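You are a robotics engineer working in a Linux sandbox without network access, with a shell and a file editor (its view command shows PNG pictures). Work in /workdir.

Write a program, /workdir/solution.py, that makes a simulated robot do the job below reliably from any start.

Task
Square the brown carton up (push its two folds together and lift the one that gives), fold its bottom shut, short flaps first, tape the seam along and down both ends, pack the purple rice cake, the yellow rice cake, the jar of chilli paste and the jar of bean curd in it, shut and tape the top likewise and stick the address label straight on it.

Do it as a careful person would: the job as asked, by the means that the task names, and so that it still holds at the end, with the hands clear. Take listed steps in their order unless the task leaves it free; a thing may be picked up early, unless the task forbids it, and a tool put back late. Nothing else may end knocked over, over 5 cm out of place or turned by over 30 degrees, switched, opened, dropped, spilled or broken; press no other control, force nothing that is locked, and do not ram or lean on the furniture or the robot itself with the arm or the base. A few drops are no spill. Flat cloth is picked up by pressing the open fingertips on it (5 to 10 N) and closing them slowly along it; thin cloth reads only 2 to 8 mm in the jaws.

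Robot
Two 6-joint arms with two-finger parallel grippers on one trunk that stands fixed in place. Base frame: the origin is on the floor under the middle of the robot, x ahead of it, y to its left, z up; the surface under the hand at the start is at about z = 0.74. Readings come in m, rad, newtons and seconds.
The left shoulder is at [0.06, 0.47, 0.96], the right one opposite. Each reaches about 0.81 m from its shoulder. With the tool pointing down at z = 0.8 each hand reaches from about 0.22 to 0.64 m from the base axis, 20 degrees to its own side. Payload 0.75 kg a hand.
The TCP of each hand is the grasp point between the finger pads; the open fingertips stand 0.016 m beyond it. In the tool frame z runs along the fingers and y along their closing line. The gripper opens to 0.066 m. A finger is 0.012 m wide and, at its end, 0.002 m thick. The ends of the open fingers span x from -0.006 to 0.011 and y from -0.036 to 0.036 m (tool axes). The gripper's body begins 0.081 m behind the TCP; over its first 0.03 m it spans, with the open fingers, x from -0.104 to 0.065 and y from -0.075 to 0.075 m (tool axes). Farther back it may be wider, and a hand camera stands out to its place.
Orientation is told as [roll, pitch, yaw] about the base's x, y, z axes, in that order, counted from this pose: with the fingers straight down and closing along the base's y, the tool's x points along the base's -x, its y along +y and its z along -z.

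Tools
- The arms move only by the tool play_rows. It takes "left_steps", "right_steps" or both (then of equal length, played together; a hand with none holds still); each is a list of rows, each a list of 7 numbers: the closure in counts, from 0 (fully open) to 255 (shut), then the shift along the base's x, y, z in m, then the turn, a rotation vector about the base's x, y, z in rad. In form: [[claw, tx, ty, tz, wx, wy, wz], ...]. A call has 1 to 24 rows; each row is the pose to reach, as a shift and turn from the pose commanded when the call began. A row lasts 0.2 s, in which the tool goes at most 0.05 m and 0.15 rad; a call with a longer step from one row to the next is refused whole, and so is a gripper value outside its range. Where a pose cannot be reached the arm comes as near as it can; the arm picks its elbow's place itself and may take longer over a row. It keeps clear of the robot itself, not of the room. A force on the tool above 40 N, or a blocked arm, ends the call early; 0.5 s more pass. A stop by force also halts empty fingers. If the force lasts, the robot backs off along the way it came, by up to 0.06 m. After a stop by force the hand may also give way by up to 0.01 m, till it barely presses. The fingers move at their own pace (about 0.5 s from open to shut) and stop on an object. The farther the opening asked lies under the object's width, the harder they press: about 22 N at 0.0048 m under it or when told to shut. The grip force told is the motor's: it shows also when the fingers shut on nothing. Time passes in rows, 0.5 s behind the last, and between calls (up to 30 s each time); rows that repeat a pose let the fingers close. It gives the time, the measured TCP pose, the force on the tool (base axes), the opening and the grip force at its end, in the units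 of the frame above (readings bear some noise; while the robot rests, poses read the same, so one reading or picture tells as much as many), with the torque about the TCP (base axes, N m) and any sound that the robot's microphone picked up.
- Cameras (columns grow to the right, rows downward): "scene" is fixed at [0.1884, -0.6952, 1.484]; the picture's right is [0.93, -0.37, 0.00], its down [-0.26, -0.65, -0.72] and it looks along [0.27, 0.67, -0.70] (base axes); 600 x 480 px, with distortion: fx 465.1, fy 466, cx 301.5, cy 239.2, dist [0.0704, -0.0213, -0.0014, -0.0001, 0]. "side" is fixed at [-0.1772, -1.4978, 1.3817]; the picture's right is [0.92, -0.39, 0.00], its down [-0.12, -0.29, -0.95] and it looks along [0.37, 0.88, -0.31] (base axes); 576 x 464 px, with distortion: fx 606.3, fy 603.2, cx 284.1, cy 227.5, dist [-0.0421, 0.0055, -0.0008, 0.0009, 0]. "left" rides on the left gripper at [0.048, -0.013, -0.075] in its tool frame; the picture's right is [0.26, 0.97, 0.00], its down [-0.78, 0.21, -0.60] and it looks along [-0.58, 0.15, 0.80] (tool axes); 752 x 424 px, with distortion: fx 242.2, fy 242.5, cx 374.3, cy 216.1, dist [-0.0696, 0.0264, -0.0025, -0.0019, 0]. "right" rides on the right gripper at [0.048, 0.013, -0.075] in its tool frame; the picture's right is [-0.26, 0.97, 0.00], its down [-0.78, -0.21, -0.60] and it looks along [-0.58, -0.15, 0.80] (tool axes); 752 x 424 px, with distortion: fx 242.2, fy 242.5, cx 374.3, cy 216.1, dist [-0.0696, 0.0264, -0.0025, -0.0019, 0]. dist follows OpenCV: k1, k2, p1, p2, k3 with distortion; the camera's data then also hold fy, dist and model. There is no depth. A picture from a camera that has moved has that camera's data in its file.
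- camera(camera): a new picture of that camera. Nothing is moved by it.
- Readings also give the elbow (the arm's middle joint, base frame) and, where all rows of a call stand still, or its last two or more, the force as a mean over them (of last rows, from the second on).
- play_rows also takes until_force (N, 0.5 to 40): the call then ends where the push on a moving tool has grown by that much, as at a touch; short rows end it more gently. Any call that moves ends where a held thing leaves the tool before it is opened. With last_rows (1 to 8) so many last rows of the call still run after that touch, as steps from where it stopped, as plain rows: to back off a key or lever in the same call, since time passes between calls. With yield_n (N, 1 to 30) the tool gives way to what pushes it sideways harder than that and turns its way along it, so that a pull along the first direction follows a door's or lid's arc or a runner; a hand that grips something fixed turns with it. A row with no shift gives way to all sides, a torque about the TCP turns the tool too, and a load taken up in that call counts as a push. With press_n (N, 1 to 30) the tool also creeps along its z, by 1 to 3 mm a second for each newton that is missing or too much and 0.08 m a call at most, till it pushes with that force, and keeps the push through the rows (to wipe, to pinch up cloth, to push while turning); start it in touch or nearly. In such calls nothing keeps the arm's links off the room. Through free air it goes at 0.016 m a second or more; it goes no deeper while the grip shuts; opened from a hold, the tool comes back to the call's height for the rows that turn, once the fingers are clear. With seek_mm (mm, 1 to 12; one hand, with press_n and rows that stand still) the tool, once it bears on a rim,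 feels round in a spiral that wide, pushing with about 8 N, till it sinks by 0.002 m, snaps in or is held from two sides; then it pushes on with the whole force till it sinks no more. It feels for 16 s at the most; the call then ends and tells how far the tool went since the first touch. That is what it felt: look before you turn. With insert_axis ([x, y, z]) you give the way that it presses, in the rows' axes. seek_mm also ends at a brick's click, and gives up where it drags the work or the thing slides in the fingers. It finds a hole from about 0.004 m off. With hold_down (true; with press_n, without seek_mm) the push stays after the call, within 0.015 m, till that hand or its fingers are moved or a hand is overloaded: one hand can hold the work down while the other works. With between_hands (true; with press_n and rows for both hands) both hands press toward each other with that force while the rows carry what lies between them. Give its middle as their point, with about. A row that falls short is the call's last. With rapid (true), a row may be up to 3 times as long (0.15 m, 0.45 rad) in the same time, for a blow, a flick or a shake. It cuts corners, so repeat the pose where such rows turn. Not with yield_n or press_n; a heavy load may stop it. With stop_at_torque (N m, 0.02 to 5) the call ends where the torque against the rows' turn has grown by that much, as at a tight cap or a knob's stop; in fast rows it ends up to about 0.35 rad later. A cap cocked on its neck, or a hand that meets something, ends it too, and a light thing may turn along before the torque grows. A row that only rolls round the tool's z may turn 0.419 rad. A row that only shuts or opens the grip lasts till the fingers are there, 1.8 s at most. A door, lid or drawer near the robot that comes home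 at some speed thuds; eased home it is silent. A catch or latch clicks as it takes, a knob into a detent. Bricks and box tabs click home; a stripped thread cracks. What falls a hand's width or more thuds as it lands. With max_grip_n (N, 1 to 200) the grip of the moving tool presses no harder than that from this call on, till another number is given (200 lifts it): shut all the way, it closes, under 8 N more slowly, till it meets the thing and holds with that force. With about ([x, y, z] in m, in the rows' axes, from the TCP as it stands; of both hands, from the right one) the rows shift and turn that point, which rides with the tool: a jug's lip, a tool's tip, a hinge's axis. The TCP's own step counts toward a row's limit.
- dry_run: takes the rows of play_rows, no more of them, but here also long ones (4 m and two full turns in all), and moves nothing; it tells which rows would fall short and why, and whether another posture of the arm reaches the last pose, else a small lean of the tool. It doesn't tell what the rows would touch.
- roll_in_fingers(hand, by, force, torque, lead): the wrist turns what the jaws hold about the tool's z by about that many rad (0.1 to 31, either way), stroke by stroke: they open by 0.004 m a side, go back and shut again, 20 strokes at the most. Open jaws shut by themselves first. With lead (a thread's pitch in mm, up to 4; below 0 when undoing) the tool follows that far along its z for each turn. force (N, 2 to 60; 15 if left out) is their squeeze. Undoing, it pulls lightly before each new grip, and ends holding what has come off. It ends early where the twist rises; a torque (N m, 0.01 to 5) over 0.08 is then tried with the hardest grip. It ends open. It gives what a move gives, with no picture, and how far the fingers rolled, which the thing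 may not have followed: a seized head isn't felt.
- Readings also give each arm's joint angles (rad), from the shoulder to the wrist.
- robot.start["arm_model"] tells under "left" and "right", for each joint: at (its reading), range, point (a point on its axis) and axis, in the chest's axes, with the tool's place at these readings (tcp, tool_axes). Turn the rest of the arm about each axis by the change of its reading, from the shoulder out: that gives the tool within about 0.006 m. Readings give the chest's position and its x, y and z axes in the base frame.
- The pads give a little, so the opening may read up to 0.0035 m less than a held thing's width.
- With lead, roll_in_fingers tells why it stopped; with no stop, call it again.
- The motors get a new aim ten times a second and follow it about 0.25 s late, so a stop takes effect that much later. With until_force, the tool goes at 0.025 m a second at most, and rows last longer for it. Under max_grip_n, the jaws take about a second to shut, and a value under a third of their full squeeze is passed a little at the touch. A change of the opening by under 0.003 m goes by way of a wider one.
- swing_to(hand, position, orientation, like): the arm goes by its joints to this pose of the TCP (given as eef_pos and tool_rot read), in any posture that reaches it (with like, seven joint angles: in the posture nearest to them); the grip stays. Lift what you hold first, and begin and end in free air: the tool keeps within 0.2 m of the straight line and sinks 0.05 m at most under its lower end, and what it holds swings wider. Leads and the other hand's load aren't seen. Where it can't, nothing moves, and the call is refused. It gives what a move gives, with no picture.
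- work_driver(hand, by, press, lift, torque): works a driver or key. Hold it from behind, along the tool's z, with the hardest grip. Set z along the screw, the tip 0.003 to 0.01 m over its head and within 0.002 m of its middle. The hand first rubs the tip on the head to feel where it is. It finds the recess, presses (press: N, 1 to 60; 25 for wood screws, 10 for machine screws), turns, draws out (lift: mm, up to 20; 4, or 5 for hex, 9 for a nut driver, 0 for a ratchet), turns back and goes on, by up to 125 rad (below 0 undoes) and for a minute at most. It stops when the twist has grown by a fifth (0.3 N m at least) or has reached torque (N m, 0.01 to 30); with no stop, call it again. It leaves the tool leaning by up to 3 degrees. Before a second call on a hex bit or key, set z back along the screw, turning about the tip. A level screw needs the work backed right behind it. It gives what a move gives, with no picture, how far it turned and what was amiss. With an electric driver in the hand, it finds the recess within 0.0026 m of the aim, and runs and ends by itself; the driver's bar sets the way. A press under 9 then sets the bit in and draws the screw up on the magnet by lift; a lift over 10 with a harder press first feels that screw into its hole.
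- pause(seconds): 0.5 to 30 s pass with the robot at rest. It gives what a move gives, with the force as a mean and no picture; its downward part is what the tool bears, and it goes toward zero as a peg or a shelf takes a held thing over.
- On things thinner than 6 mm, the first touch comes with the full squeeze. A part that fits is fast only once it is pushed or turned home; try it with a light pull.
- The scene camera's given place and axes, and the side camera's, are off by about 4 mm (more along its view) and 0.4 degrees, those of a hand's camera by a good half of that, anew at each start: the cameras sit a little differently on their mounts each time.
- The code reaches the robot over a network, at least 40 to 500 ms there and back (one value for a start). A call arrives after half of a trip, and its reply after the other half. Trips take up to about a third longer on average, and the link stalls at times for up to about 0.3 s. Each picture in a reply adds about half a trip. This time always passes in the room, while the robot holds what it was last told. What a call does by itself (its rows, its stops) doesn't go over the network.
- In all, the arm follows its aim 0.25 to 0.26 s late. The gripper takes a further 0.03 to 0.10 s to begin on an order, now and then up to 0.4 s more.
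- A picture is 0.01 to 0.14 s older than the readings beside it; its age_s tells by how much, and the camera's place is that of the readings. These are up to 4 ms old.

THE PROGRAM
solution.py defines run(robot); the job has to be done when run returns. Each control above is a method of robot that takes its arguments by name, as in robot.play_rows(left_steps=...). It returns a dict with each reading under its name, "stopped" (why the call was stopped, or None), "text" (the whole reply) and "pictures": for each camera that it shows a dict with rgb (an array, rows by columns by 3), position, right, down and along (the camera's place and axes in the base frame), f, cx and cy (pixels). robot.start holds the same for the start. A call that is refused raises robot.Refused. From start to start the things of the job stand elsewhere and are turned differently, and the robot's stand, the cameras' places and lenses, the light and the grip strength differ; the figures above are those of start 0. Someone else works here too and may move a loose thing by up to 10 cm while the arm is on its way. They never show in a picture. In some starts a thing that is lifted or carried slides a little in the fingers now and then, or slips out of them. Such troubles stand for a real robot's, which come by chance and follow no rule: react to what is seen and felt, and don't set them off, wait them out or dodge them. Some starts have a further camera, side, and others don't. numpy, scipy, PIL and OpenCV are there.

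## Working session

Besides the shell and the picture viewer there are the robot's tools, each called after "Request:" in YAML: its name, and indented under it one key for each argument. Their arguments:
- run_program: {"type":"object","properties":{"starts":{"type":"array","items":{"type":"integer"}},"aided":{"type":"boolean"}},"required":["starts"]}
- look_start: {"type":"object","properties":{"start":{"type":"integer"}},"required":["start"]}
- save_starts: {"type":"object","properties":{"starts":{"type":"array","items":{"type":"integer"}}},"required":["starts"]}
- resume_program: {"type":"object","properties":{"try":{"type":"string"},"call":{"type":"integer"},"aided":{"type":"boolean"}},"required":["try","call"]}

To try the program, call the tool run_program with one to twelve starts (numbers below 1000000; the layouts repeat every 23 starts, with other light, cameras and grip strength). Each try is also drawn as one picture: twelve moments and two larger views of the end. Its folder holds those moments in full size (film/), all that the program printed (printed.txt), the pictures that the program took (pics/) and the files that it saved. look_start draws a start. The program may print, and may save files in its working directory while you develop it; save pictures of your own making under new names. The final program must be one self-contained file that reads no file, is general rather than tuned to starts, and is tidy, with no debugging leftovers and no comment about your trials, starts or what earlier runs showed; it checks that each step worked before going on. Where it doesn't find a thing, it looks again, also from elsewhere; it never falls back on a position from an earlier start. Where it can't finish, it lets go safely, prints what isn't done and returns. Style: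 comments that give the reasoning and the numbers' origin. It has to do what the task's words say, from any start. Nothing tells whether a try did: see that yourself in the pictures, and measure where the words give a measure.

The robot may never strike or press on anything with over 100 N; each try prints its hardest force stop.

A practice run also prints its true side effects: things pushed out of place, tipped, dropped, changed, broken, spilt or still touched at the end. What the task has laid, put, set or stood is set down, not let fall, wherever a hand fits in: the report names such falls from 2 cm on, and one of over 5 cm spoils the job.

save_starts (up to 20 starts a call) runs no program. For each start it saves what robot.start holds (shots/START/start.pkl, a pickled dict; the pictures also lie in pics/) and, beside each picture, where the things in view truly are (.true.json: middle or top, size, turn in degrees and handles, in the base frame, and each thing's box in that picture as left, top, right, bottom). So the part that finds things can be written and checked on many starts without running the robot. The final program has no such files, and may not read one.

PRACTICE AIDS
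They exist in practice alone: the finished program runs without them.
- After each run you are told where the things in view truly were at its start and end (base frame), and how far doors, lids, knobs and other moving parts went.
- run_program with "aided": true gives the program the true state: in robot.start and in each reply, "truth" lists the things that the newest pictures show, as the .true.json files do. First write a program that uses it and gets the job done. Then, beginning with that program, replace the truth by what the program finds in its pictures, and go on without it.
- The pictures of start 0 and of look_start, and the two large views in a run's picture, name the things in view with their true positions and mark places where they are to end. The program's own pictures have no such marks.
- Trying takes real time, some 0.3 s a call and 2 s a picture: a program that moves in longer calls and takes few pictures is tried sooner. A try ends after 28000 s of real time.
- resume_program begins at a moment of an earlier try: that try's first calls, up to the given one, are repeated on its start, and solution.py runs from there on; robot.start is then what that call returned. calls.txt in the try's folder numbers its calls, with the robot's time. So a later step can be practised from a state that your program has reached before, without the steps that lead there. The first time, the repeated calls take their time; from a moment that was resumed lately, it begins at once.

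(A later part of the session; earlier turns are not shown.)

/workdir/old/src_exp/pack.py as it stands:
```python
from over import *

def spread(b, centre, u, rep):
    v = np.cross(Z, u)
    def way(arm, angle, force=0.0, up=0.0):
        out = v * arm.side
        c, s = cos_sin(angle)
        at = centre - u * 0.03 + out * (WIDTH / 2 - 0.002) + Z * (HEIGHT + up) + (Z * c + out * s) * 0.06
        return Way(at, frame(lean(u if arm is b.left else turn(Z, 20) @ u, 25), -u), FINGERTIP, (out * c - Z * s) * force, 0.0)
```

```bash
cd /workdir; cat src/tape.py src/job.py
```

```text
from pack import *

# ---------------------------------------------------------------- taping

# The fingers take the gun's handle here, leaning toward the roller; once lifted it droops between the
# pads until the handle's end rests against the hand.
GRIP_ON_GUN, PICK_LEANS, HELD_LEAN = vec(-0.05, HANDLE[1], 0), (34, 42), 54


def way_up_from(w, place):
    """Way points from the grasp on the lying gun upward, 0.02 m apart.

    The hand leans further as it rises, which keeps its wrist bent and the drooping gun level.
    The forearm cannot quite make half a turn, so the hand may have to stand a little askew."""
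    first = np.interp(place.centre[0], [0.43, 0.52], PICK_LEANS)
    for askew in (0, 3, -3, 6, -6, 9, -9, 12, -12, 15, -15):
        ways = [Way(place.at(GRIP_ON_GUN[0] + 4 * up ** 2, GRIP_ON_GUN[1], GUN_HEIGHT + up),
                    turn(Z, askew) @ place.axes @ frame(lean(X, first + 200 * up), X)) for up in np.arange(6) * 0.02]
        try:
            if np.abs(np.diff([w.right.posture(way, 0.13) for way in ways], axis=0)).max() < 0.5:
                return ways
        except Failed:
            continue
    raise Failed("the gun lies out of reach")


def hanging(w):
    """The gun with its nose down in front of the shoulder: on the way through here it never lies on its back."""
    return {w.right: Way(*w.right.fk(np.radians([5, 15, 65, 35, 75, -35]))[:2])}


def take_gun(w):
    gun, right = w.gun, w.right
    for _ in range(6):
        planned = gun.place
        ways = way_up_from(w, planned)
        w.travel({right: ways[4].moved(gap=0.06)})
        if not w.find(gun, [w.view("right", right)], 0.15, right):
            w.find_again(gun, right)
        if not gun.place.near(planned, 0.015, 6):
            continue
        w.go({right: way_up_from(w, gun.place)[2].moved(Z * 0.01)}, within=0.002)
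        if not w.find(gun, [w.view("right", right)], 0.03, right):
            continue
        ways = way_up_from(w, gun.place)
        w.go({right: ways[2]}, within=0.002)
        if w.move({right: ways[1]}, step=0.01) and right.behind()[2] > -0.008 and w.move({right: ways[0]}, step=0.01):
            w.move({right: ways[0].moved(gap=0.0)}, hold=4, max_grip_n=10)
            if 0.017 < right.width < 0.027:
                # It goes back to where it was first taken from, as this hand's readings tell that.
                w.plan.gun = w.plan.gun or gun.place
                in_hand = frame(lean(X, HELD_LEAN), X)
                points = np.vstack([part[::5] for part in GUN[1:]])
                right.carry(gun, 4.5, (vec(0.035, -0.01, 0) - GRIP_ON_GUN) @ in_hand, (points - GRIP_ON_GUN) @ in_hand)
                w.room.drop(gun.name)
                w.go({right: ways[1:]}, step=0.015)
                w.grip(right, 0.0, max_grip_n=200)
                w.travel(hanging(w), pace=0.7)
                return
            w.grip(right, 0.06)
        w.go({right: ways[2:]})
    raise Failed("the gun could not be gripped")


def put_gun_back(w):
    """Its drooping nose meets the table first, which turns it level again."""
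    right, ways = w.right, way_up_from(w, w.plan.gun)
    w.travel(hanging(w), pace=0.7)
    w.travel({right: ways[-1]}, pace=0.7)
    w.move({right: ways[::-1]}, step=0.01)
    right.empty()
    w.grip(right, 0.06)
    w.note(w.gun, w.plan.gun)
    w.go({right: ways[1:5]})


class Stroke:
    """The gun's way along the seam toward the robot, told as that of its roller.

    x counts from the carton's middle along the stroke, z from its top; `lean` is how far the handle leads."""

    def __init__(self, carton):
        self.carton = carton
        self.in_hand = frame(lean(X, HELD_LEAN), X)
        self.roller = (ROLLER - GRIP_ON_GUN) @ self.in_hand

    def way(self, x, z, lean, push=0.0, down=0.0):
        c, s = cos_sin(lean)
        u = self.carton.place.u
        nose, blade = u * s - Z * c, Z * s + u * c
        R, force = np.column_stack([nose, blade, np.cross(nose, blade)]) @ self.in_hand, -u * push - Z * down
        # The pads give, so the gun turns back under the push, by a radian for 18 N m.
        axle = self.in_hand[2]
        give = axle * (np.cross(self.roller, -force @ R) @ axle) / 18
        return Way(self.carton.at(-x, 0, z), R, rot(give) @ self.roller, force)

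    def align(self, w):
        """Measure where the hanging roller truly is against the carton; returns by how much it was off."""
        right, behind = w.right, (GREEN, LIGHT, CREAM)
        roller, axes, seam = right.point(self.roller), right.R @ self.in_hand.T, self.carton.place.axes

        def gun(*error):
            return [roller + seam @ error[:3] + (points - ROLLER) @ (rot(error[3:]) @ axes).T for points in GUN[:4]]

        error = np.zeros(6)
        views = w.align_on_carton(w.look(w.left), gun(*error), behind)
        box = carton_shape(self.carton.place, self.carton.rim + BOARD / 2)
        for _ in range(2):
            fit = Fit(gun, np.zeros(6), (0.008, 0.02, 0.015) + (0.06,) * 3,
                      outlines_of(views, gun(*error), (RED, ORANGE), box, behind=behind, slack=0.04), aligned=True)
            error = fit.values
        if fit.support < 40:
            raise Failed("the gun does not show")
        # The cameras may all look along the seam, so that direction is left to the touch.
        self.roller = self.roller + seam[:, 1:] @ error[1:3] @ right.R
        return np.linalg.norm(error[1:3])


def draw_tape(w):
    """One strip up the far wall, along the seam and down the near wall, while the left hand holds the carton.

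    The tape sticks where the roller bears with some 4 N; the joints' friction takes a part of each push."""
    carton, (left, right) = w.carton, w.arms
    stroke = Stroke(carton)
    way, u, v = stroke.way, carton.place.u, carton.place.v
    wall, top = LENGTH / 2 + BOARD / 2 + ROLLER_RADIUS, ROLLER_RADIUS + 0.002

    def on_both_flaps(height):
        return Way(carton.at(-0.08, 0, height + 0.003), frame(lean(u, 42), -Z), HEEL, gap=FULL_OPENING)

    def beside_seam(height):
        return Way(carton.at(0.02, 0.055, height + 0.003), frame(lean(unit(u * 0.6 - v), 36), Z), TOE, gap=FULL_OPENING)

    def holding(brace=0.0):
        """The left hand's push, with a part against that of the roller."""
        return u * brace - Z * 12

    def lay_far_wall():
        w.go({right: [way(-wall - 0.028, -0.01, 0), way(-wall - 0.022, -0.05, -15)]}, within=0.003)
        w.move({left: left.goal.moved(push=holding(4))})
        far = w.bear({right: way(-wall, -0.05, -15, 8)}, 0.04)[right] - wall
        w.move({right: [way(far, -0.004, -10, 8), way(far, 0.022, -5, 7)]}, step=0.007)
        w.move({right: way(far, 0.04, 5), left: left.goal.moved(push=holding())}, step=0.01)

    def lay_top():
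        """The gun stays upright over its roller, so that the push does not twist it in the fingers."""
        w.go({right: way(-0.095, 0.035, 12)})
        level = top - w.bear({right: way(-0.095, top, 12, 0, 11)}, 0.03)[right]
        w.move({right: [way(-0.116, level, 12, 0, 11), way(-0.065, level, 14, 1, 11)]}, step=0.008)
        w.go({left: [on_both_flaps(0.03), on_both_flaps(0.05).moved(v * 0.15)]})
        w.move({right: way(0.075, level, 18, 1, 11)}, step=0.01)
        w.travel({left: beside_seam(0.05).moved(v * 0.05)})
        w.go({left: beside_seam(0.02)})
        w.bear({left: beside_seam(0).moved(push=holding())}, 0.025)
        w.move({right: [way(0.114, level, 20, 1, 11), way(0.1, level + 0.015, 22)]}, step=0.008)

    def lay_near_wall():
        """The handle leads far, so that the roll clears the rim; tipping the gun back onto its blade cuts the tape.

        Under the push the roller lies up to 0.025 m lower than it reads, so it first rolls up until it is surely past the rim."""
        w.go({right: way(0.075, top + 0.025, 52)})
        rim = -w.bear({right: way(0.075, top, 52, 0, 7)}, 0.035)[right]
        w.move({right: [way(0.075, rim + top + 0.012, 52), way(wall + 0.022, rim + top + 0.006, 52), way(wall + 0.022, rim - 0.015, 52)]},
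               step=0.012)
        w.move({left: left.goal.moved(push=holding(-3))})
        near = wall - w.bear({right: way(wall, rim - 0.015, 52, -8)}, 0.04)[right]
        w.move({right: [way(near, rim + 0.02, 52, -8), way(near + 0.015, rim + 0.025, 52), way(near + 0.015, rim - 0.015, 52)]}, step=0.007)
        w.move({right: [way(near, rim + z, 52, -9) for z in (-0.015, -0.05)]}, step=0.006)
        w.move({right: way(near, rim - 0.048, 31, -7)}, step=0.01)
        w.move({right: [way(near + 0.015, rim - 0.045, 30), way(near + 0.025, 0.05, 30)]}, step=0.01)

    w.travel({left: on_both_flaps(0.08)})
    w.go({left: on_both_flaps(0.06)}, within=0.003)
    w.move({left: on_both_flaps(0.03).moved(push=-Z * 5)}, step=0.01)
    w.bear({left: on_both_flaps(0).moved(push=holding())}, 0.02)
    w.expect(long=(90, 90))
    w.travel({right: way(-wall - 0.03, 0.035, 8)}, pace=0.7)
    for _ in range(3):
        w.go({right: way(-wall - 0.03, 0.035, 8)}, within=0.003)
        if stroke.align(w) < 0.012:
            break
    lay_far_wall()
    lay_top()
    lay_near_wall()
    w.go({right: way(0.1, 0.1, 25).moved(-v * 0.15), left: beside_seam(0.08)})


def bare_spots(w):
    """The places (u, z) on the seam and down both ends where the pictures show card instead of tape."""
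    carton = w.carton
    u, v = carton.place.u, carton.place.v
    views = w.stand_back(carton.at())
    w.see_carton(views)
    w.travel({w.left: w.gaze(w.left, carton.at(-LENGTH / 2), u - v * 0.6, 25, 0.17),
              w.right: w.gaze(w.right, carton.at(LENGTH / 2), v - u * 0.75, 30, 0.16)})
    views += w.look(*w.arms)[1:]
    views = [Fit(carton.shape, carton.values, (0.001, 0.001) + (0.3,) * 5,
                 outlines_of([view], carton.shape(*carton.values), (BROWN, ORANGE), gun_shape(w.gun.place))).corrected(view)
             for view in views]
    spots = [(x, BOARD / 2, Z) for x in np.arange(-0.11, 0.111, 0.02)]
    spots += [(end * (LENGTH + BOARD) / 2, z, u * end) for end in (-1, 1) for z in (-0.012, -0.03, -0.046)]
    bare = []
    for x, z, normal in spots:
        # Tape is redder and less blue than the card on either side of it, where it does not glare.
        points, votes = vec(*[carton.at(x, y, z) for y in (-0.055, -0.045, 0.045, 0.055, -0.012, -0.007, 0.007, 0.012)]), 0.0
        for view in views:
            toward = view.position - points[-1]
            card = view.sample(view.shows(BROWN, ORANGE), points, False)
            if unit(toward) @ normal > 0.25 and card[:4].sum() >= 2 and card[4:].sum() >= 3:
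                warmth = view.sample(view.shade, points) @ vec(1, -1)
                more = np.median(warmth[4:][card[4:]]) - np.median(warmth[:4][card[:4]])
                votes += (1.5 if more > 0.15 else -1 if abs(more) < 0.07 else 0) * (unit(toward) @ normal) / np.linalg.norm(toward)
        if votes < 0:
            bare.append((x, z))
    return bare


def tape_shut(w):
    w.see_carton()
    take_gun(w)
    draw_tape(w)
    put_gun_back(w)
    if bare_spots(w):
        raise Failed("the tape leaves a part of the seam bare")
from label import *

# ---------------------------------------------------------------- the job

STEPS = [("finding the things", Worker.survey), ("clearing the place", clear_the_place),
         ("squaring the carton up", square_up), ("standing it on its top", stand_on_its_top),
         ("folding the bottom", fold_bottom), ("taping the bottom", tape_shut), ("turning it over", turn_over),
         ("packing", pack), ("folding the top", fold_top), ("taping the top", tape_shut), ("sticking the label on", stick_label)]
TRIES = 4


def let_go(w):
    """Draw both hands back and set down what they hold."""
    w.withdraw()
    for _ in range(2):
        try:
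            if w.left.held:
                set_aside(w, w.left.held, packing_pitch(w.left.held))
            if w.right.held:
                put_gun_back(w)
            return
        except (Failed, w.robot.Refused):
            w.withdraw()


def attempt(w, name, step):
    """Each step begins with a look at how things are, so after a trouble it is simply begun anew."""
    for _ in range(TRIES):
        try:
            step(w)
            return True
        except (Failed, w.robot.Refused) as trouble:
            print("Trouble with %s: %s." % (name, trouble))
            let_go(w)
    return False


def run(robot):
    w = Worker(robot)
    for number, (name, step) in enumerate(STEPS):
        if not attempt(w, name, step):
            print("Not done: %s." % ", ".join(name for name, _ in STEPS[number:]))
            return
    print("The carton is packed, taped and labelled.")
```

```bash
cd /workdir; cat src/eyes.py; cat src/sight.py
```

```text
from motion import *

# ---------------------------------------------------------------- finding things

CELL = 0.004
GRID = np.stack(np.meshgrid(np.arange(0.05, 0.95, CELL), np.arange(-0.8, 0.7, CELL), TABLE, indexing="ij"), -1)[:, :, 0]


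def oblong(length, width, u0=0.0, v0=0.0, hollow=None):
    """A region in a thing's own axes; with `hollow` only a rim of that width."""
    def region(u, v):
        depth = np.minimum(length / 2 - np.abs(u - u0), width / 2 - np.abs(v - v0))
        return (depth > 0) & (depth < (hollow or 1))
    return region


def ring(inner, outer, u0=0.0, v0=0.0):
    return lambda u, v: np.abs(np.hypot(u - u0, v - v0) - (inner + outer) / 2) <= (outer - inner) / 2


class Thing:
    """Something on the table: what it looks like and where it was last seen.

    Its patches (colours, height, region, weight) serve the search; its outline, in `colours`
    against what is `behind` it, serves the fit."""

    def __init__(self, name, shape, colours, patches, yaws=(0,), convex=True, behind=(GREEN,), face=None):
        self.name, self.shape, self.colours, self.patches, self.yaws = name, shape, colours, patches, yaws
        self.convex, self.behind, self.face = convex, behind, face or shape
        self.place = None

    def search(self, views, others=(), within=None):
        """The place at which the patches best match the pictures laid over the table, if any does.

        A pixel counts for a patch where it has the patch's colour, and against it where the table shows."""
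        free = [~view.silhouette(others, 2) if others else True for view in views]
        maps = []
        for colours, height, _, _ in self.patches:
            votes = np.array([view.sample((view.shows(*colours) & clear) * 1 - (view.shows(GREEN) & (GREEN not in colours)),
                                          GRID + Z * height) for view, clear in zip(views, free)])
            voters = len(views) if GREEN in colours else np.maximum(np.abs(votes).sum(axis=0), 1)
            maps.append((votes.sum(axis=0) / voters).astype(np.float32))
        near = np.linalg.norm(GRID - self.place.centre, axis=2) < within if within else True
        steps = np.arange(-66, 67) * CELL
        offsets = np.stack(np.meshgrid(steps, steps, 0.0, indexing="ij"), -1)[:, :, 0]
        best, place = 0.0, None
        for yaw in self.yaws:
            u, v, _ = np.moveaxis(offsets @ turn(Z, yaw), -1, 0)
            scores = []
            for evidence, (_, _, region, weight) in zip(maps, self.patches):
                kernel = region(u, v).astype(np.float32)
                scores.append(cv2.filter2D(evidence, -1, kernel / kernel.sum(), borderType=cv2.BORDER_CONSTANT) * weight)
            # The first patch has to be there: at least a quarter of it.
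            score = np.where(near & (scores[0] > 0.25 * self.patches[0][3]), sum(scores), 0)
            if score.max() > best:
                best, place = score.max(), Place(*GRID.reshape(-1, 3)[score.argmax(), :2], yaw)
        return place

    def fit(self, views, place, others=(), trusted=None):
        outlines = outlines_of(views, self.face(place), self.colours, others, self.convex, self.behind)
        return Fit(lambda *values: self.face(Place(*values)), place.values, (0.02, 0.02, 15), outlines, trusted)


def outlines_of(views, parts, colours, others=(), convex=False, behind=(GREEN,), slack=0.015):
    """In each picture the border of the coloured pieces that lie mostly where the parts are expected."""
    outlines = []
    for view in views:
        distance = np.linalg.norm(np.vstack(parts).mean(axis=0) - view.position)
        expected = view.silhouette(parts, slack * view.f / distance)
        mask = view.shows(*colours) & ~(view.silhouette(others, 2) if others else np.False_)
        # Closing joins across creases and gaps; opening takes off the fringes of other things.
        pieces = [piece for piece in blobs(grow(grow(grow(grow(mask, -1), 3), -4), 2), 25)
                  if (piece & expected).sum() > 0.6 * piece.sum()]
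        if pieces:
            mask = grow(np.any(pieces, axis=0), 1) & mask | np.any(pieces, axis=0)
            if convex:
                hull = cv2.convexHull(np.argwhere(mask)[:, ::-1].astype(np.int32))
                mask = cv2.fillConvexPoly(np.zeros(mask.shape, np.uint8), hull, 1) > 0
            outlines.append(view.outline(mask, behind))
    return outlines


def cake(name, colour):
    """A band of print runs round its middle, so the ends count most."""
    return Thing(name, cake_shape, (colour,), [((colour,), 0.022, oblong(0.112, 0.04), 0.5),
                                               ((colour,), 0.022, oblong(0.026, 0.036, 0.043), 0.5),
                                               ((colour,), 0.022, oblong(0.026, 0.036, -0.043), 0.5),
                                               ((GREEN,), 0.015, oblong(0.16, 0.09, hollow=0.012), 0.3)], range(-90, 90, 10))


def jar(name, colour):
    return Thing(name, jar_shape, (colour,), [((colour,), JAR_HEIGHT, ring(0, 0.021), 1),
                                              ((GREEN,), JAR_HEIGHT, ring(0.03, 0.04), 0.5)])


def things_of_the_job():
    """In the order of the search: what is found first hides its colours from the later ones."""
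    return [
        Thing("flat carton", flat_shape, (BROWN,), [((BROWN,), 0.012, oblong(0.4, 0.27), 1),
                                                    ((GREEN,), 0.005, oblong(0.46, 0.33, hollow=0.02), 0.5)],
              range(-135, -44, 5)),
        Thing("tape gun", gun_shape, (RED, ORANGE), [((ORANGE,), 0.053, ring(0.04, 0.053, *ROLL[:2]), 1),
                                                     ((RED,), 0.053, ring(0, 0.034, *ROLL[:2]), 1),
                                                     ((RED,), 0.04, oblong(0.125, 0.018, *HANDLE[:2]), 1)],
              range(-180, 180, 6), convex=False),
        cake("purple rice cake", PURPLE), cake("yellow rice cake", YELLOW),
        jar("jar of chilli paste", RED), jar("jar of bean curd", YELLOW),
        Thing("leaflet", leaflet_shape, (), [((LIGHT,), 0.015, oblong(0.03, 0.39, 0.02), 1),
                                             ((GREEN,), 0, oblong(0.03, 0.41, -0.02), 1),
                                             ((CREAM, BROWN), 0.13, oblong(0.08, 0.39, 0.08), 3)], range(-40, 41, 4)),
        Thing("label feeder", feeder_shape, (LIGHT,), [((LIGHT,), FEEDER[2], oblong(0.108, 0.07), 1),
                                                       ((DARK,), FEEDER[2], oblong(0.115, 0.108, 0.026, hollow=0.014), 1),
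                                                       ((GREEN,), 0.04, oblong(0.23, 0.2, 0.015, hollow=0.02), 0.7)],
              range(-60, 61, 6), convex=False, behind=(GREEN, DARK), face=label_shape)]


class Carton:
    """The squared carton: its place, the height of its rim and the angles of its upper flaps."""

    def __init__(self, place, rim):
        self.place, self.rim, self.short, self.long = place, rim, (0, 0), (0, 0)

    def shape(self, x, y, yaw, *angles):
        return carton_shape(Place(x, y, yaw), self.rim, angles[:2], angles[2:])

    @property
    def values(self):
        return vec(*self.place.values, *self.short, *self.long)

    def at(self, u=0.0, v=0.0, z=0.0):
        """A point counted from the middle of the rim."""
        return self.place.at(u, v, self.rim + z)


class Worker(Robot):
    """The robot with its cameras and what it knows of the things."""

    def __init__(self, robot):
        super().__init__(robot)
        self.casts = {name: colour_cast(picture["rgb"]) for name, picture in robot.start["pictures"].items()}
        self.scene_error = np.zeros(6)
        self.things = {thing.name: thing for thing in things_of_the_job()}
        self.flat, self.gun, *_, self.leaflet, self.feeder = self.things.values()
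        self.goods = [thing for name, thing in self.things.items() if "cake" in name or "jar" in name]
        self.table = self.plan = self.tube = self.carton = None

    def view(self, name, arm=None):
        return View(self.robot.camera(camera=name)["pictures"][name], self.casts[name], arm)

    def look(self, *arms):
        """Pictures from the scene camera and from these hands."""
        return [self.view("scene").corrected(self.scene_error)] + [self.view(arm.name, arm) for arm in arms]

    def gaze(self, arm, target, toward, pitch, distance):
        """A way point from which the hand's camera has the target in the clear strip beside the fingers.

        The hand leans by `pitch` toward the level direction, or further if it has no room like that."""
        toward = unit(toward * vec(1, 1, 0))
        point = vec(0.048, -0.013 * arm.side, -0.075) + vec(-0.3, 0.12 * arm.side, 1) * (distance + 0.075)
        ways = [Way(target, frame(lean(toward, pitch + more), -toward), point, gap=FULL_OPENING) for more in (0, 7, -7, 14, 21, 28)]
        return max(ways, key=lambda way: min(self.room.room_for(arm, [way]), 0.03))

    def alike(self, thing):
        """The parts of other things that could be mistaken for this one."""
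        colours = set(thing.patches[0][0] + thing.colours) if thing.colours else {BROWN}
        return [part for other in self.things.values() if other is not thing and other.place
                and colours & set(other.colours) for part in other.shape(other.place)]

    def find(self, thing, views, within=None, trusted=None):
        """Search the pictures for the thing and fit its outline. Returns the fit, or None if it doesn't show."""
        others = self.alike(thing)
        place = thing.search(views, others, within)
        if place is None:
            return None
        if thing.colours:
            fit = thing.fit(views, place, others, trusted)
            if fit.support < 25 or fit.agreement < 0.5:
                return None
            place = Place(*fit.values)
        self.note(thing, place)
        return fit if thing.colours else True

    def survey(self):
        """Look over the table, from further poses until everything has been found."""
        views = [View(self.robot.start["pictures"]["scene"], self.casts["scene"])]
        for count, (x, y, pitch, yaw) in enumerate(((0.27, 0.16, -3, -15), (0.33, 0.37, -3, -20), (0.42, 0.25, -12, 0),
                                                    (0.3, 0.15, 10, 30), (0.4, 0.45, 15, -45))):
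            self.travel({arm: Way(vec(x, y * arm.side, 1.13), turn(Z, yaw * arm.side) @ turn(Y, -pitch) @ DOWN, gap=FULL_OPENING)
                         for arm in self.arms})
            views += [self.view(arm.name, arm) for arm in self.arms]
            views += [self.view("scene")] if count % 2 else []
            fit = count and self.find(self.flat, views)
            if not fit:
                continue
            # The large carton shows how each camera is off, so the small things agree between the pictures.
            aligned = [fit.corrected(view) for view in views]
            self.scene_error = fit.errors.get("scene", self.scene_error)
            for thing in self.things.values():
                if thing is not self.flat:
                    self.note(thing, None)
            missing = [thing.name for thing in self.things.values() if thing is not self.flat and not self.find(thing, aligned)]
            if set(missing) <= {"leaflet"}:
                green = blobs(grow(np.any([view.sample(view.shows(GREEN), GRID, False) for view in aligned], axis=0), -2), 1000)
                self.table = ConvexHull(GRID[np.any(green, axis=0)][:, :2]).equations
                return
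        raise Failed("not everything was found on the table")

    def on_table(self, points):
        """How far the outermost point lies within the table's edge."""
        return -(points[:, :2] @ self.table[:, :2].T + self.table[:, 2]).max()

    def find_again(self, thing, arm):
        """Look for a thing that is not where it was: round its last place first, then over the whole table."""
        for x, y, within in ((*thing.place.centre[:2], 0.18), (0.4, 0.3 * arm.side, None), (0.55, 0.1 * arm.side, None),
                             (0.3, 0.05 * arm.side, None)):
            target = vec(np.clip(x, 0.3, 0.58), y, TABLE)
            self.travel({arm: self.gaze(arm, target, target - arm.shoulder, 5, 0.3)})
            if self.find(thing, self.look(arm), within):
                return
        raise Failed("the %s is nowhere to be seen" % thing.name)

    def stand_back(self, target):
        """Both hands go where their cameras see the target from either side; returns the pictures."""
        self.travel({arm: self.gaze(arm, target, X * 0.5 - Y * arm.side, 20, 0.27) for arm in self.arms})
        return self.look(*self.arms)

    def rest(self, *arms):
        self.travel({arm: Way(vec(0.3, 0.4 * arm.side, 1.08), DOWN, gap=FULL_OPENING) for arm in arms})

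    def fit_carton(self, views, shape, guess, spread, trusted=None):
        """Fit a shape of the carton; if it isn't where it was, search from places round about."""
        gun = gun_shape(self.gun.place) if self.gun.place else ()
        best = None
        for dx, dy in ((0, 0), (0.06, 0), (-0.06, 0), (0, 0.06), (0, -0.06)):
            start = vec(guess[0] + dx, guess[1] + dy, *guess[2:])
            fit = Fit(shape, start, spread, outlines_of(views, shape(*start), (BROWN, ORANGE), gun), trusted)
            best = max(best or fit, fit, key=lambda fit: fit.support * fit.agreement)
            if best.support > 60 and best.agreement > 0.75:
                break
        if best.support < 40 or best.agreement < 0.65:
            raise Failed("the carton does not look as it should")
        self.room.put("carton", best.parts)
        return best

    def expect(self, **changes):
        """Take note of what has been done to the carton."""
        vars(self.carton).update(changes)
        self.room.put("carton", self.carton.shape(*self.carton.values))

    def align_on_carton(self, views, hidden, behind=(GREEN,)):
        """The pictures with their cameras set right by the outline of the shut carton, of which a part is hidden."""
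        def shut(*values):
            return carton_shape(Place(*values), self.carton.rim + BOARD / 2)

        guess = self.carton.place.values
        fit = Fit(shut, guess, (0.008, 0.008, 3), outlines_of(views, shut(*guess), (BROWN, ORANGE), hidden, behind=behind))
        if fit.support < 60:
            raise Failed("the carton does not show")
        self.expect(place=Place(*fit.values))
        return [fit.corrected(view) for view in views]

    def see_carton(self, views=None, trusted=None):
        """Measure the carton's place and flaps; without pictures given, from poses that suit."""
        carton = self.carton
        if views is None:
            views = self.stand_back(carton.at(z=-0.02))
        fit = self.fit_carton(views, carton.shape, carton.values, (0.02, 0.02, 5, 8, 8, 8, 8), trusted)
        carton.place, carton.short, carton.long = Place(*fit.values[:3]), fit.values[3:5], fit.values[5:]
        return fit
from core import *

# ---------------------------------------------------------------- pictures

DARK, LIGHT, GREEN, BROWN, CREAM, ORANGE, YELLOW, RED, PURPLE, PRINT = range(10)
# Typical (log red/green, log blue/green) of each surface once the greys are balanced.
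SHADES = [(LIGHT, 0, 0), (LIGHT, 0.08, 0.08), (GREEN, -0.23, -0.17), (BROWN, 0.2, -0.25), (BROWN, 0.23, -0.42),
          (CREAM, 0.04, -0.21), (ORANGE, 0.42, -0.55), (ORANGE, 0.39, -0.85), (YELLOW, 0.14, -0.78),
          (YELLOW, 0.19, -1.2), (RED, 0.75, -0.08), (RED, 1.1, -0.2), (PURPLE, 0.33, 0.33), (PRINT, -0.55, -0.45)]


def chroma(rgb):
    light = np.log(cv2.GaussianBlur(rgb.astype(np.float32), (0, 0), 0.8) + 4)
    return light[..., [0, 2]] - light[..., [1]], light[..., 1]


def colour_cast(rgb):
    """The chroma of the picture's greys: walls, the robot and its fingers."""
    shade, light = chroma(rgb)
    shade, cast = shade[light > 3.6], np.zeros(2)
    for radius in (0.2, 0.12, 0.08):
        cast = np.median(shade[np.linalg.norm(shade - cast, axis=1) < radius], axis=0)
    return cast


def grow(mask, pixels):
    """The mask widened, or with a negative count narrowed, by so many pixels."""
    disc = cv2.getStructuringElement(cv2.MORPH_ELLIPSE, (2 * abs(pixels) + 1,) * 2)
    return (cv2.dilate if pixels > 0 else cv2.erode)(mask.astype(np.uint8), disc) > 0


def blobs(mask, least):
    """The mask's connected pieces of at least so many pixels, the largest first."""
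    count, labels, stats, _ = cv2.connectedComponentsWithStats(mask.astype(np.uint8))
    return [labels == k for k in 1 + np.argsort(-stats[1:, 4]) if stats[k, 4] >= least]


class View:
    """A picture with its camera and the colour class of each pixel."""

    def __init__(self, picture, cast, arm=None):
        self.rgb, self.mount = picture["rgb"], arm or "scene"
        self.position = vec(*picture["position"])
        self.axes = np.array([picture["right"], picture["down"], picture["along"]], float)
        self.lens = vec([picture["f"], 0, picture["cx"]], [0, picture.get("fy", picture["f"]), picture["cy"]], [0, 0, 1])
        self.dist = vec(*picture.get("dist", (0,) * 5))
        self.f = picture["f"]
        self.pivot = arm.p if arm else self.position
        shade, self.light = chroma(self.rgb)
        self.shade = shade - cast.astype(np.float32)
        gaps = [(self.shade[..., 0] - a) ** 2 + (self.shade[..., 1] - b) ** 2 for _, a, b in SHADES]
        self.colour = np.array([name for name, _, _ in SHADES])[np.argmin(gaps, axis=0)]
        self.colour[(self.light < 3.1) & (self.colour != RED) | (self.light < 4.5) & (self.colour == LIGHT)] = DARK

    def shows(self, *colours):
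        return np.isin(self.colour, colours)

    def rays(self, pixels):
        flat = cv2.undistortPoints(np.array(pixels, float).reshape(-1, 1, 2), self.lens, self.dist)[:, 0]
        rays = np.column_stack([flat, np.ones(len(flat))]) @ self.axes
        return rays / np.linalg.norm(rays, axis=1, keepdims=True)

    def on_level(self, pixels, z):
        rays = self.rays(pixels)
        return self.position + rays * ((z - self.position[2]) / np.minimum(rays[:, 2], -1e-3))[:, None]

    def project(self, points):
        """The pixels of the points; those behind the camera or far to its side land outside the picture."""
        local = (np.reshape(points, (-1, 3)) - self.position) @ self.axes.T
        x, y = (local[:, :2] / np.maximum(local[:, 2:], 1e-6)).T
        r2 = np.minimum(x * x + y * y, 4.0)
        k1, k2, p1, p2, _ = self.dist
        scale = 1 + k1 * r2 + k2 * r2 * r2
        flat = np.column_stack([x * scale + 2 * p1 * x * y + p2 * (r2 + 2 * x * x),
                                y * scale + 2 * p2 * x * y + p1 * (r2 + 2 * y * y)])
        return np.where(r2[:, None] < 4.0, flat * np.diag(self.lens)[:2] + self.lens[:2, 2], -1e4)

    def sample(self, image, points, outside=0):
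        """The image's values at the points."""
        x, y = np.round(self.project(points)).astype(int).T
        inside = (x >= 0) & (y >= 0) & (x < image.shape[1]) & (y < image.shape[0])
        values = np.full((len(x), *image.shape[2:]), outside, image.dtype)
        values[inside] = image[y[inside], x[inside]]
        return values.reshape(np.shape(points)[:-1] + image.shape[2:])

    def corrected(self, error):
        """The same picture with its camera turned about the pivot and shifted."""
        view, R = copy.copy(self), rot(error[:3])
        view.position, view.axes = self.pivot + error[3:] + R @ (self.position - self.pivot), self.axes @ R.T
        return view

    def outside(self, parts, rays):
        """By how many pixels each ray passes outside the convex parts; negative inside."""
        distance = np.full(len(rays), np.inf)
        for points in parts:
            faces = ConvexHull(np.vstack([points - self.position, np.zeros(3)])).equations
            sides = faces[np.abs(faces[:, 3]) < 1e-9, :3]
            if len(sides):
                distance = np.minimum(distance, (rays @ sides.T).max(axis=1))
        return np.minimum(distance, 1) * self.f

    def silhouette(self, parts, margin=0):
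        """The pixels that the parts cover, widened by a margin in pixels."""
        height, width = self.colour.shape
        grid = np.stack(np.meshgrid(np.arange(1.5, width, 4), np.arange(1.5, height, 4)), axis=-1)
        distance = self.outside(parts, self.rays(grid)).reshape(grid.shape[:2])
        return cv2.resize(distance, None, fx=4, fy=4)[:height, :width] < margin

    def outline(self, mask, behind=(GREEN,), count=240):
        """Pixels along the mask's border, and which of them border on what can only lie behind the thing."""
        to_mask, to_ground = (cv2.distanceTransform((~region).astype(np.uint8), cv2.DIST_L2, 5)
                              for region in (mask, grow(grow(self.shows(*behind) & ~mask, -1), 1)))
        # Blur leaves a fringe of mixed colour; the true edge runs along its middle.
        fringe = to_mask + to_ground < 6.5
        contours, _ = cv2.findContours((mask | fringe & (to_mask < to_ground)).astype(np.uint8),
                                       cv2.RETR_EXTERNAL, cv2.CHAIN_APPROX_NONE)
        pixels = np.vstack([contour[:, 0] for contour in contours] + [np.zeros((0, 2), int)])
        pixels = pixels[::len(pixels) // count + 1]
        return self, pixels, to_ground[pixels[:, 1], pixels[:, 0]] < 3.5


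class Fit:
    """A model laid over its outlines in one or more pictures.

    shape(*values) gives the model as convex point sets. The values begin at `guess` and are expected
    within `spread` of it. Each camera's pose error is an unknown too, within what the task states;
    the result is told as the `trusted` arm's readings would tell it. Pictures that an earlier fit
    has `aligned` are taken as they are."""

    def __init__(self, shape, guess, spread, outlines, trusted=None, aligned=False):
        outlines = [outline for outline in outlines if len(outline[1]) > 8]
        mounts = list(dict.fromkeys(view.mount for view, _, _ in outlines))
        scales = np.reshape([[0.05] * 3 + [0.0005 if mount is trusted else 0.006] * 2 + [0.004] if isinstance(mount, Arm)
                             else [0.005] * 6 for mount in mounts], (-1, 6)) * (0.02 if aligned else 1)
        rays = [view.rays(pixels) for view, pixels, _ in outlines]
        owner = [mounts.index(view.mount) for view, _, _ in outlines]
        sure = np.concatenate([outline[2] for outline in outlines] + [np.zeros(0, bool)])
        guess, spread, size = vec(*guess), vec(*spread), len(guess)
        own = np.repeat(owner, [len(ray) for ray in rays])[:, None] == np.arange(len(mounts))

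        def misses(x, nudge=0):
            """How far outside the model each border pixel lies; as such it is half a pixel inside."""
            parts, errors = shape(*(guess + x[:size] * spread)), (x[size:].reshape(-1, 6) + nudge) * scales
            return np.concatenate([view.corrected(errors[k]).outside(parts, ray @ rot(errors[k, :3]).T) + 0.6
                                   for (view, _, _), ray, k in zip(outlines, rays, owner)] + [np.zeros(0)])

        # Gauss-Newton steps in units of the spreads, with ever less weight on pixels that lie far off.
        x, unknowns = np.zeros(size + scales.size), np.eye(size + scales.size)
        gap = misses(x)
        for tolerance in (16, 12, 8, 6, 4, 3, 2, 1.5, 1.5, 1.5) if outlines else ():
            by_value = np.array([misses(x + 0.01 * nudge) - gap for nudge in unknowns[:size]]).T
            by_error = np.array([misses(x, 0.01 * nudge) - gap for nudge in np.eye(6)]).T
            slopes = np.hstack([by_value, (own[:, :, None] * by_error[:, None]).reshape(len(gap), -1)]) / 0.01
            # A border on what may hide the thing only has to lie within it.
            weights = 0.36 * (sure | (gap > 0)) / (tolerance ** 2 + gap ** 2)
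            x = x - np.linalg.solve(slopes.T * weights @ slopes + unknowns, slopes.T * weights @ gap + x)
            gap = misses(x)
        self.values = guess + x[:size] * spread
        self.parts = shape(*self.values)
        self.errors = dict(zip(mounts, x[size:].reshape(-1, 6) * scales))
        self.support = int((np.abs(gap[sure]) < 2.5).sum())
        self.agreement = self.support / max((sure | (gap > 2.5)).sum(), 1)

    def corrected(self, view):
        return view.corrected(self.errors.get(view.mount, np.zeros(6)))


# ---------------------------------------------------------------- shapes

def box(centre, axes, size):
    signs = np.array(list(itertools.product((-0.5, 0.5), repeat=3)))
    return centre + (signs * size) @ np.transpose(axes)


def drum(centre, axes, rings):
    """A round body about the third axis, from its (height, radius) rings."""
    c, s = cos_sin(np.arange(0, 360, 15))
    return centre + np.vstack([np.column_stack([c * r, s * r, 0 * c + h]) for h, r in rings]) @ np.transpose(axes)
```

```bash
cd /workdir; cat dev/watch.py dev/stages.py solution.py; cat dev/harness.py
```

```text
"""extra logging against the truth"""
from stages import *
import tape, harness
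def watch(stroke=True):
    al=tape.Stroke.align
    def align(s,w):
        before=w.right.point(s.roller); r=al(s,w); t=true_roller(w)
        loc=lambda p: w.carton.place.local(p)-Z*w.carton.rim
        trace('align moved',mm(loc(w.right.point(s.roller))-loc(before)),'left over',t and mm(t[0]-loc(w.right.point(s.roller)))); return r
    tape.Stroke.align=align
    bs=tape.bare_spots
    def bare(w):
        b=bs(w); (log if b else trace)('bare',[mm(x) for x in b]); return b
    tape.bare_spots=bare
    mv=Robot.move
    def watched(w,paths,**k):
        r=mv(w,paths,**k); c=caller()
        if stroke and c.startswith('lay_') and w.right in listed(paths) and w.right.goal.push.any() and k.get('step')!=0.006 or stroke and c.startswith('lay_near') and w.right.goal.push.any():
            w.look(); t=true_roller(w); trace('   true',c,t and (mm(t[0]),t[1].round()))
        return r
    Robot.move=watched
    import label
    sl=label.see_label
    def see(w,shape,spread,views):
        dump('label_views',[(v.rgb,v.position,v.axes) for v in views]) if 0 else None
        r=sl(w,shape,spread,views); t=now('address label'); P=true_carton(w)
        log('label',None if r is None else (mm(r[:3] if len(r)>3 else r[:2]),(r[3:] if len(r)>3 else r[2:]).round()),'true',t and P and (mm(P.local(vec(*t['centre']))-Z*w.carton.rim),round(wrap(t['yaw']-P.yaw,180)),t['tilt'])); return r
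    label.see_label=see
from harness import *
from job import *
STAGES=[('survey',Worker.survey),('clear',clear_the_place),('square',square_up),('stand',stand_on_its_top),('bottom',fold_bottom),('tape1',tape_shut),
        ('over',turn_over),('pack',pack),('top',fold_top),('tape2',tape_shut),('label',stick_label)]
import sys; sys.path.insert(0,'/workdir/dev')
from watch import *
def run(robot):
    watch()
    run_stages(robot,STAGES,Worker)
"""development harness: logs against the truth, marks for resuming"""
import sys, os, pickle, traceback, time
sys.path[:0]=['/workdir/src','/workdir/dev']
from eyes import *
import eyes, motion
np.set_printoptions(precision=3, suppress=True, linewidth=200)
class Tap:
    """wraps the robot: keeps the time and the truth"""
    def __init__(s,robot):
        s._r=robot; s.start=robot.start; s.t=robot.start.get('time',0); s.truth={}; s.fresh={}; s.take(robot.start); s.Refused=getattr(robot,'Refused',Exception); s.calls=0
    def take(s,r):
        for t in r.get('truth') or []: k=t['name'].replace('brown carton ',''); s.truth[k]=t; s.fresh[k]=s.t
    def __getattr__(s,name):
        def call(**k):
            r=getattr(s._r,name)(**k); s.t=r.get('time',s.t); s.take(r); s.calls+=1
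            if r.get('stopped'): log('!',caller(),r['stopped'][:200])
            for l in r['text'].split('\n'):
                if 'as far as' in l: trace('!',caller(),l[:120])
            return r
        return call
TAP=None
def mm(e): return ','.join('%d'%round(x*1e3) for x in e)
def trace(*a):
    with open('trace.txt','a') as f: print('%4.0f'%TAP.t,*a,file=f)
def log(*a): print('%4.0f'%TAP.t,*a); trace(*a)
def caller():
    f=[f for f in traceback.extract_stack() if '/src/' in f.filename and 'motion' not in f.filename and f.name[0]!='<'][-1]; return '%s:%d'%(f.name,f.lineno)
def now(k): return TAP.truth.get(k) if TAP.fresh.get(k,-9)>=TAP.t-0.01 else None
def true_place(name):
    if name=='flat carton':
        t=now('brown carton')
        if not t: return None
        return np.r_[(vec(*t['centre'])+turn(Z,t['yaw'])@X*0.085)[:2],t['yaw']]
    t=now({'tape gun':'red tape gun','label feeder':'address label'}.get(name,name))
    return t and np.r_[t['centre'][:2],t['yaw']+(0 if 'gun' in name else 90)]
def angles(): return ' '.join('%s=%.0f'%(''.join(w[0] for w in k.split()),v['now']) for k,v in sorted(TAP.truth.items()) if 'now' in v and now(k))
def state(w,tag='',to=log,arms=None): to(tag,' | '.join('%s p%s e%s F%s w%.0f'%(a.name[0],','.join('%.1f'%x for x in a.point(a.goal.point)*1e3),mm(-a.behind()),mm(a.force/1e3),a.width*1e3) for a in arms or w.arms))
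def save_picture(name,ims,c=3):
    import vis; vis.sheet(ims,c,1,name)
def install():
    find=Worker.find
    def logged_find(w,thing,views,within=None,trusted=None):
        f=find(w,thing,views,within,trusted); t=true_place(thing.name)
        if not f: log('find',thing.name,'NOT FOUND',t)
        else:
            p=thing.place.values
            (log if t is not None and np.linalg.norm(p[:2]-t[:2])>(0.012 if within else 0.035) else trace)('find',thing.name,p.round(2),'' if t is None else 'err %s,%.0f'%(mm(p[:2]-t[:2]),0 if 'jar' in thing.name else wrap(p[2]-t[2],180)),'' if f is True else '%d/%.2f'%(f.support,f.agreement))
        return f
    Worker.find=logged_find
    fc=Worker.fit_carton
    def logged_fit(w,views,shape,guess,spread,trusted=None):
        try: f=fc(w,views,shape,guess,spread,trusted)
        except Failed: log('carton fit FAILED',guess,now('brown carton'),angles()); raise
        t=now('brown carton'); e=''
        if t:
            P=Place(*f.values[:3]); l=P.local(vec(*t['centre'])); e='true u%d v%d yaw%.0f tilt%d'%(l[0]*1e3,(l[1]-np.sign(l[1])*0.085*(t['tilt']>45))*1e3,wrap(t['yaw']-P.yaw,180),t['tilt'])
        (log if f.agreement<0.75 else trace)('carton',f.values[:2],f.values[2:].round(),'%d/%.2f'%(f.support,f.agreement),e,angles()); return f
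    Worker.fit_carton=logged_fit
    move=Robot.move
    def logged_move(w,paths,**k):
        try: return move(w,paths,**k)
        finally: state(w,'#%d %s'%(TAP.calls,caller()),trace,list(listed(paths)))
    Robot.move=logged_move
    init=Failed.__init__
    def logged_init(e,*a):
        init(e,*a)
        if 'cannot reach' not in a[0]: log('(%s) %s'%(caller(),a[0]))
    Failed.__init__=logged_init
    route=Room.route
    def logged_route(room,arm,way,*a,**k):
        r=route(room,arm,way,*a,**k)
        if room.miss>0.012: log('route of',arm.name,'short by %.0f mm'%(room.miss*1e3),'in',[f.name for f in traceback.extract_stack()[-6:-2] if f.name not in('<dictcomp>','travel')][-2:])
        return r
    Room.route=logged_route
VERBOSE=[True]
def run_stages(robot,stages,make,resume=None,until=None,tries=3):
    """stages: [(name,function)]; resume=(run folder, stage name done)"""
    global TAP
    install(); marks={}
    if resume:
        marks=pickle.load(open('/workdir/%s/marks.pkl'%resume[0],'rb')); t,blob=marks[resume[1]]; w=loads(blob)
        TAP=w.robot=Tap(robot); TAP.t,TAP.calls=t; names=[n for n,_ in stages]; stages=stages[names.index(resume[1])+1:]
    else:
        TAP=Tap(robot); w=make(TAP)
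    for name,stage in stages:
        import job
        for k in range(tries):
            try: stage(w); break
            except Exception as e:
                log('FAILED in',name,'' if isinstance(e,Failed) and 'cannot reach' not in str(e) else repr(e),*['%s:%d'%(os.path.basename(f.filename)[:-3],f.lineno) for f in traceback.extract_tb(e.__traceback__) if '/src/' in f.filename and 'motion' not in f.filename]); state(w,to=trace)
                w.look(*w.arms); trace(angles())
                if k==tries-1 or not isinstance(e,Failed): return w
                job.let_go(w)
        if name in('tape1','tape2','label','pack'): w.look(*w.arms)
        trace('done',name); print('%s@%d'%(name,TAP.calls),end=' '); marks[name]=((TAP.t,TAP.calls),dumps(w)); pickle.dump(marks,open('marks.pkl','wb'))
        if name==until: break
    return w
def dumps(w):
    d=dict(w.__dict__); d.pop('robot'); d['things']={k:t.place for k,t in w.things.items()}
    for k in ('flat','gun','feeder','goods','leaflet'): d.pop(k)
    return pickle.dumps(d)
def dump(name,obj): pickle.dump(obj,open('%s_%d.pkl'%(name,TAP.calls),'wb'))
def loads(blob):
    d=pickle.loads(blob); w=Worker.__new__(Worker); places=d.pop('things'); w.__dict__.update(d)
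    w.things={t.name:t for t in things_of_the_job()}
    for k,p in places.items(): w.things[k].place=p
    w.flat,w.gun,*_,w.leaflet,w.feeder=w.things.values(); w.goods=[t for n,t in w.things.items() if 'cake' in n or 'jar' in n]
    return w
def true_gun(w):
    """the gun's true origin and axes from the truth, near to the hand's reading"""
    g=now('red tape gun')
    if not g: return None
    c=vec(*g['centre']); h=vec(*g['handles'][0])-c; G0=w.right.R@frame(lean(X,54),X).T
    def pose(x): return rot(x[:3])@G0@rot(Y*x[3])
    def f(x):
        G=pose(x)
        return np.r_[(G@vec(-0.093,-0.0175,0)-h)/0.0006,(np.degrees(np.arccos(G[2,2]))-g['tilt'])/0.4,wrap(heading(G[:,0])-g['yaw'])*np.hypot(*G[:2,0])/0.4,x[:3]/0.06,x[3]/0.5]
    return c,pose(least_squares(f,np.zeros(4)).x)
def true_carton(w):
    t=now('brown carton'); P=w.carton.place
    if not t: return None
    l=P.local(vec(*t['centre'])); Q=Place(*t['centre'][:2],P.yaw+wrap(t['yaw']-P.yaw,180))
    return Q.moved(v=-np.sign(l[1])*0.085)
def true_roller(w):
    """roller in the true carton's axes from its rim, and the gun's roll/yaw against the carton"""
    g,P=true_gun(w),true_carton(w)
    if g is None or P is None: return None
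    a=g[1][:,2]@P.axes
    return P.local(g[0]+g[1]@ROLLER)-Z*w.carton.rim,np.degrees(np.arcsin(a[[0,2]]))
```

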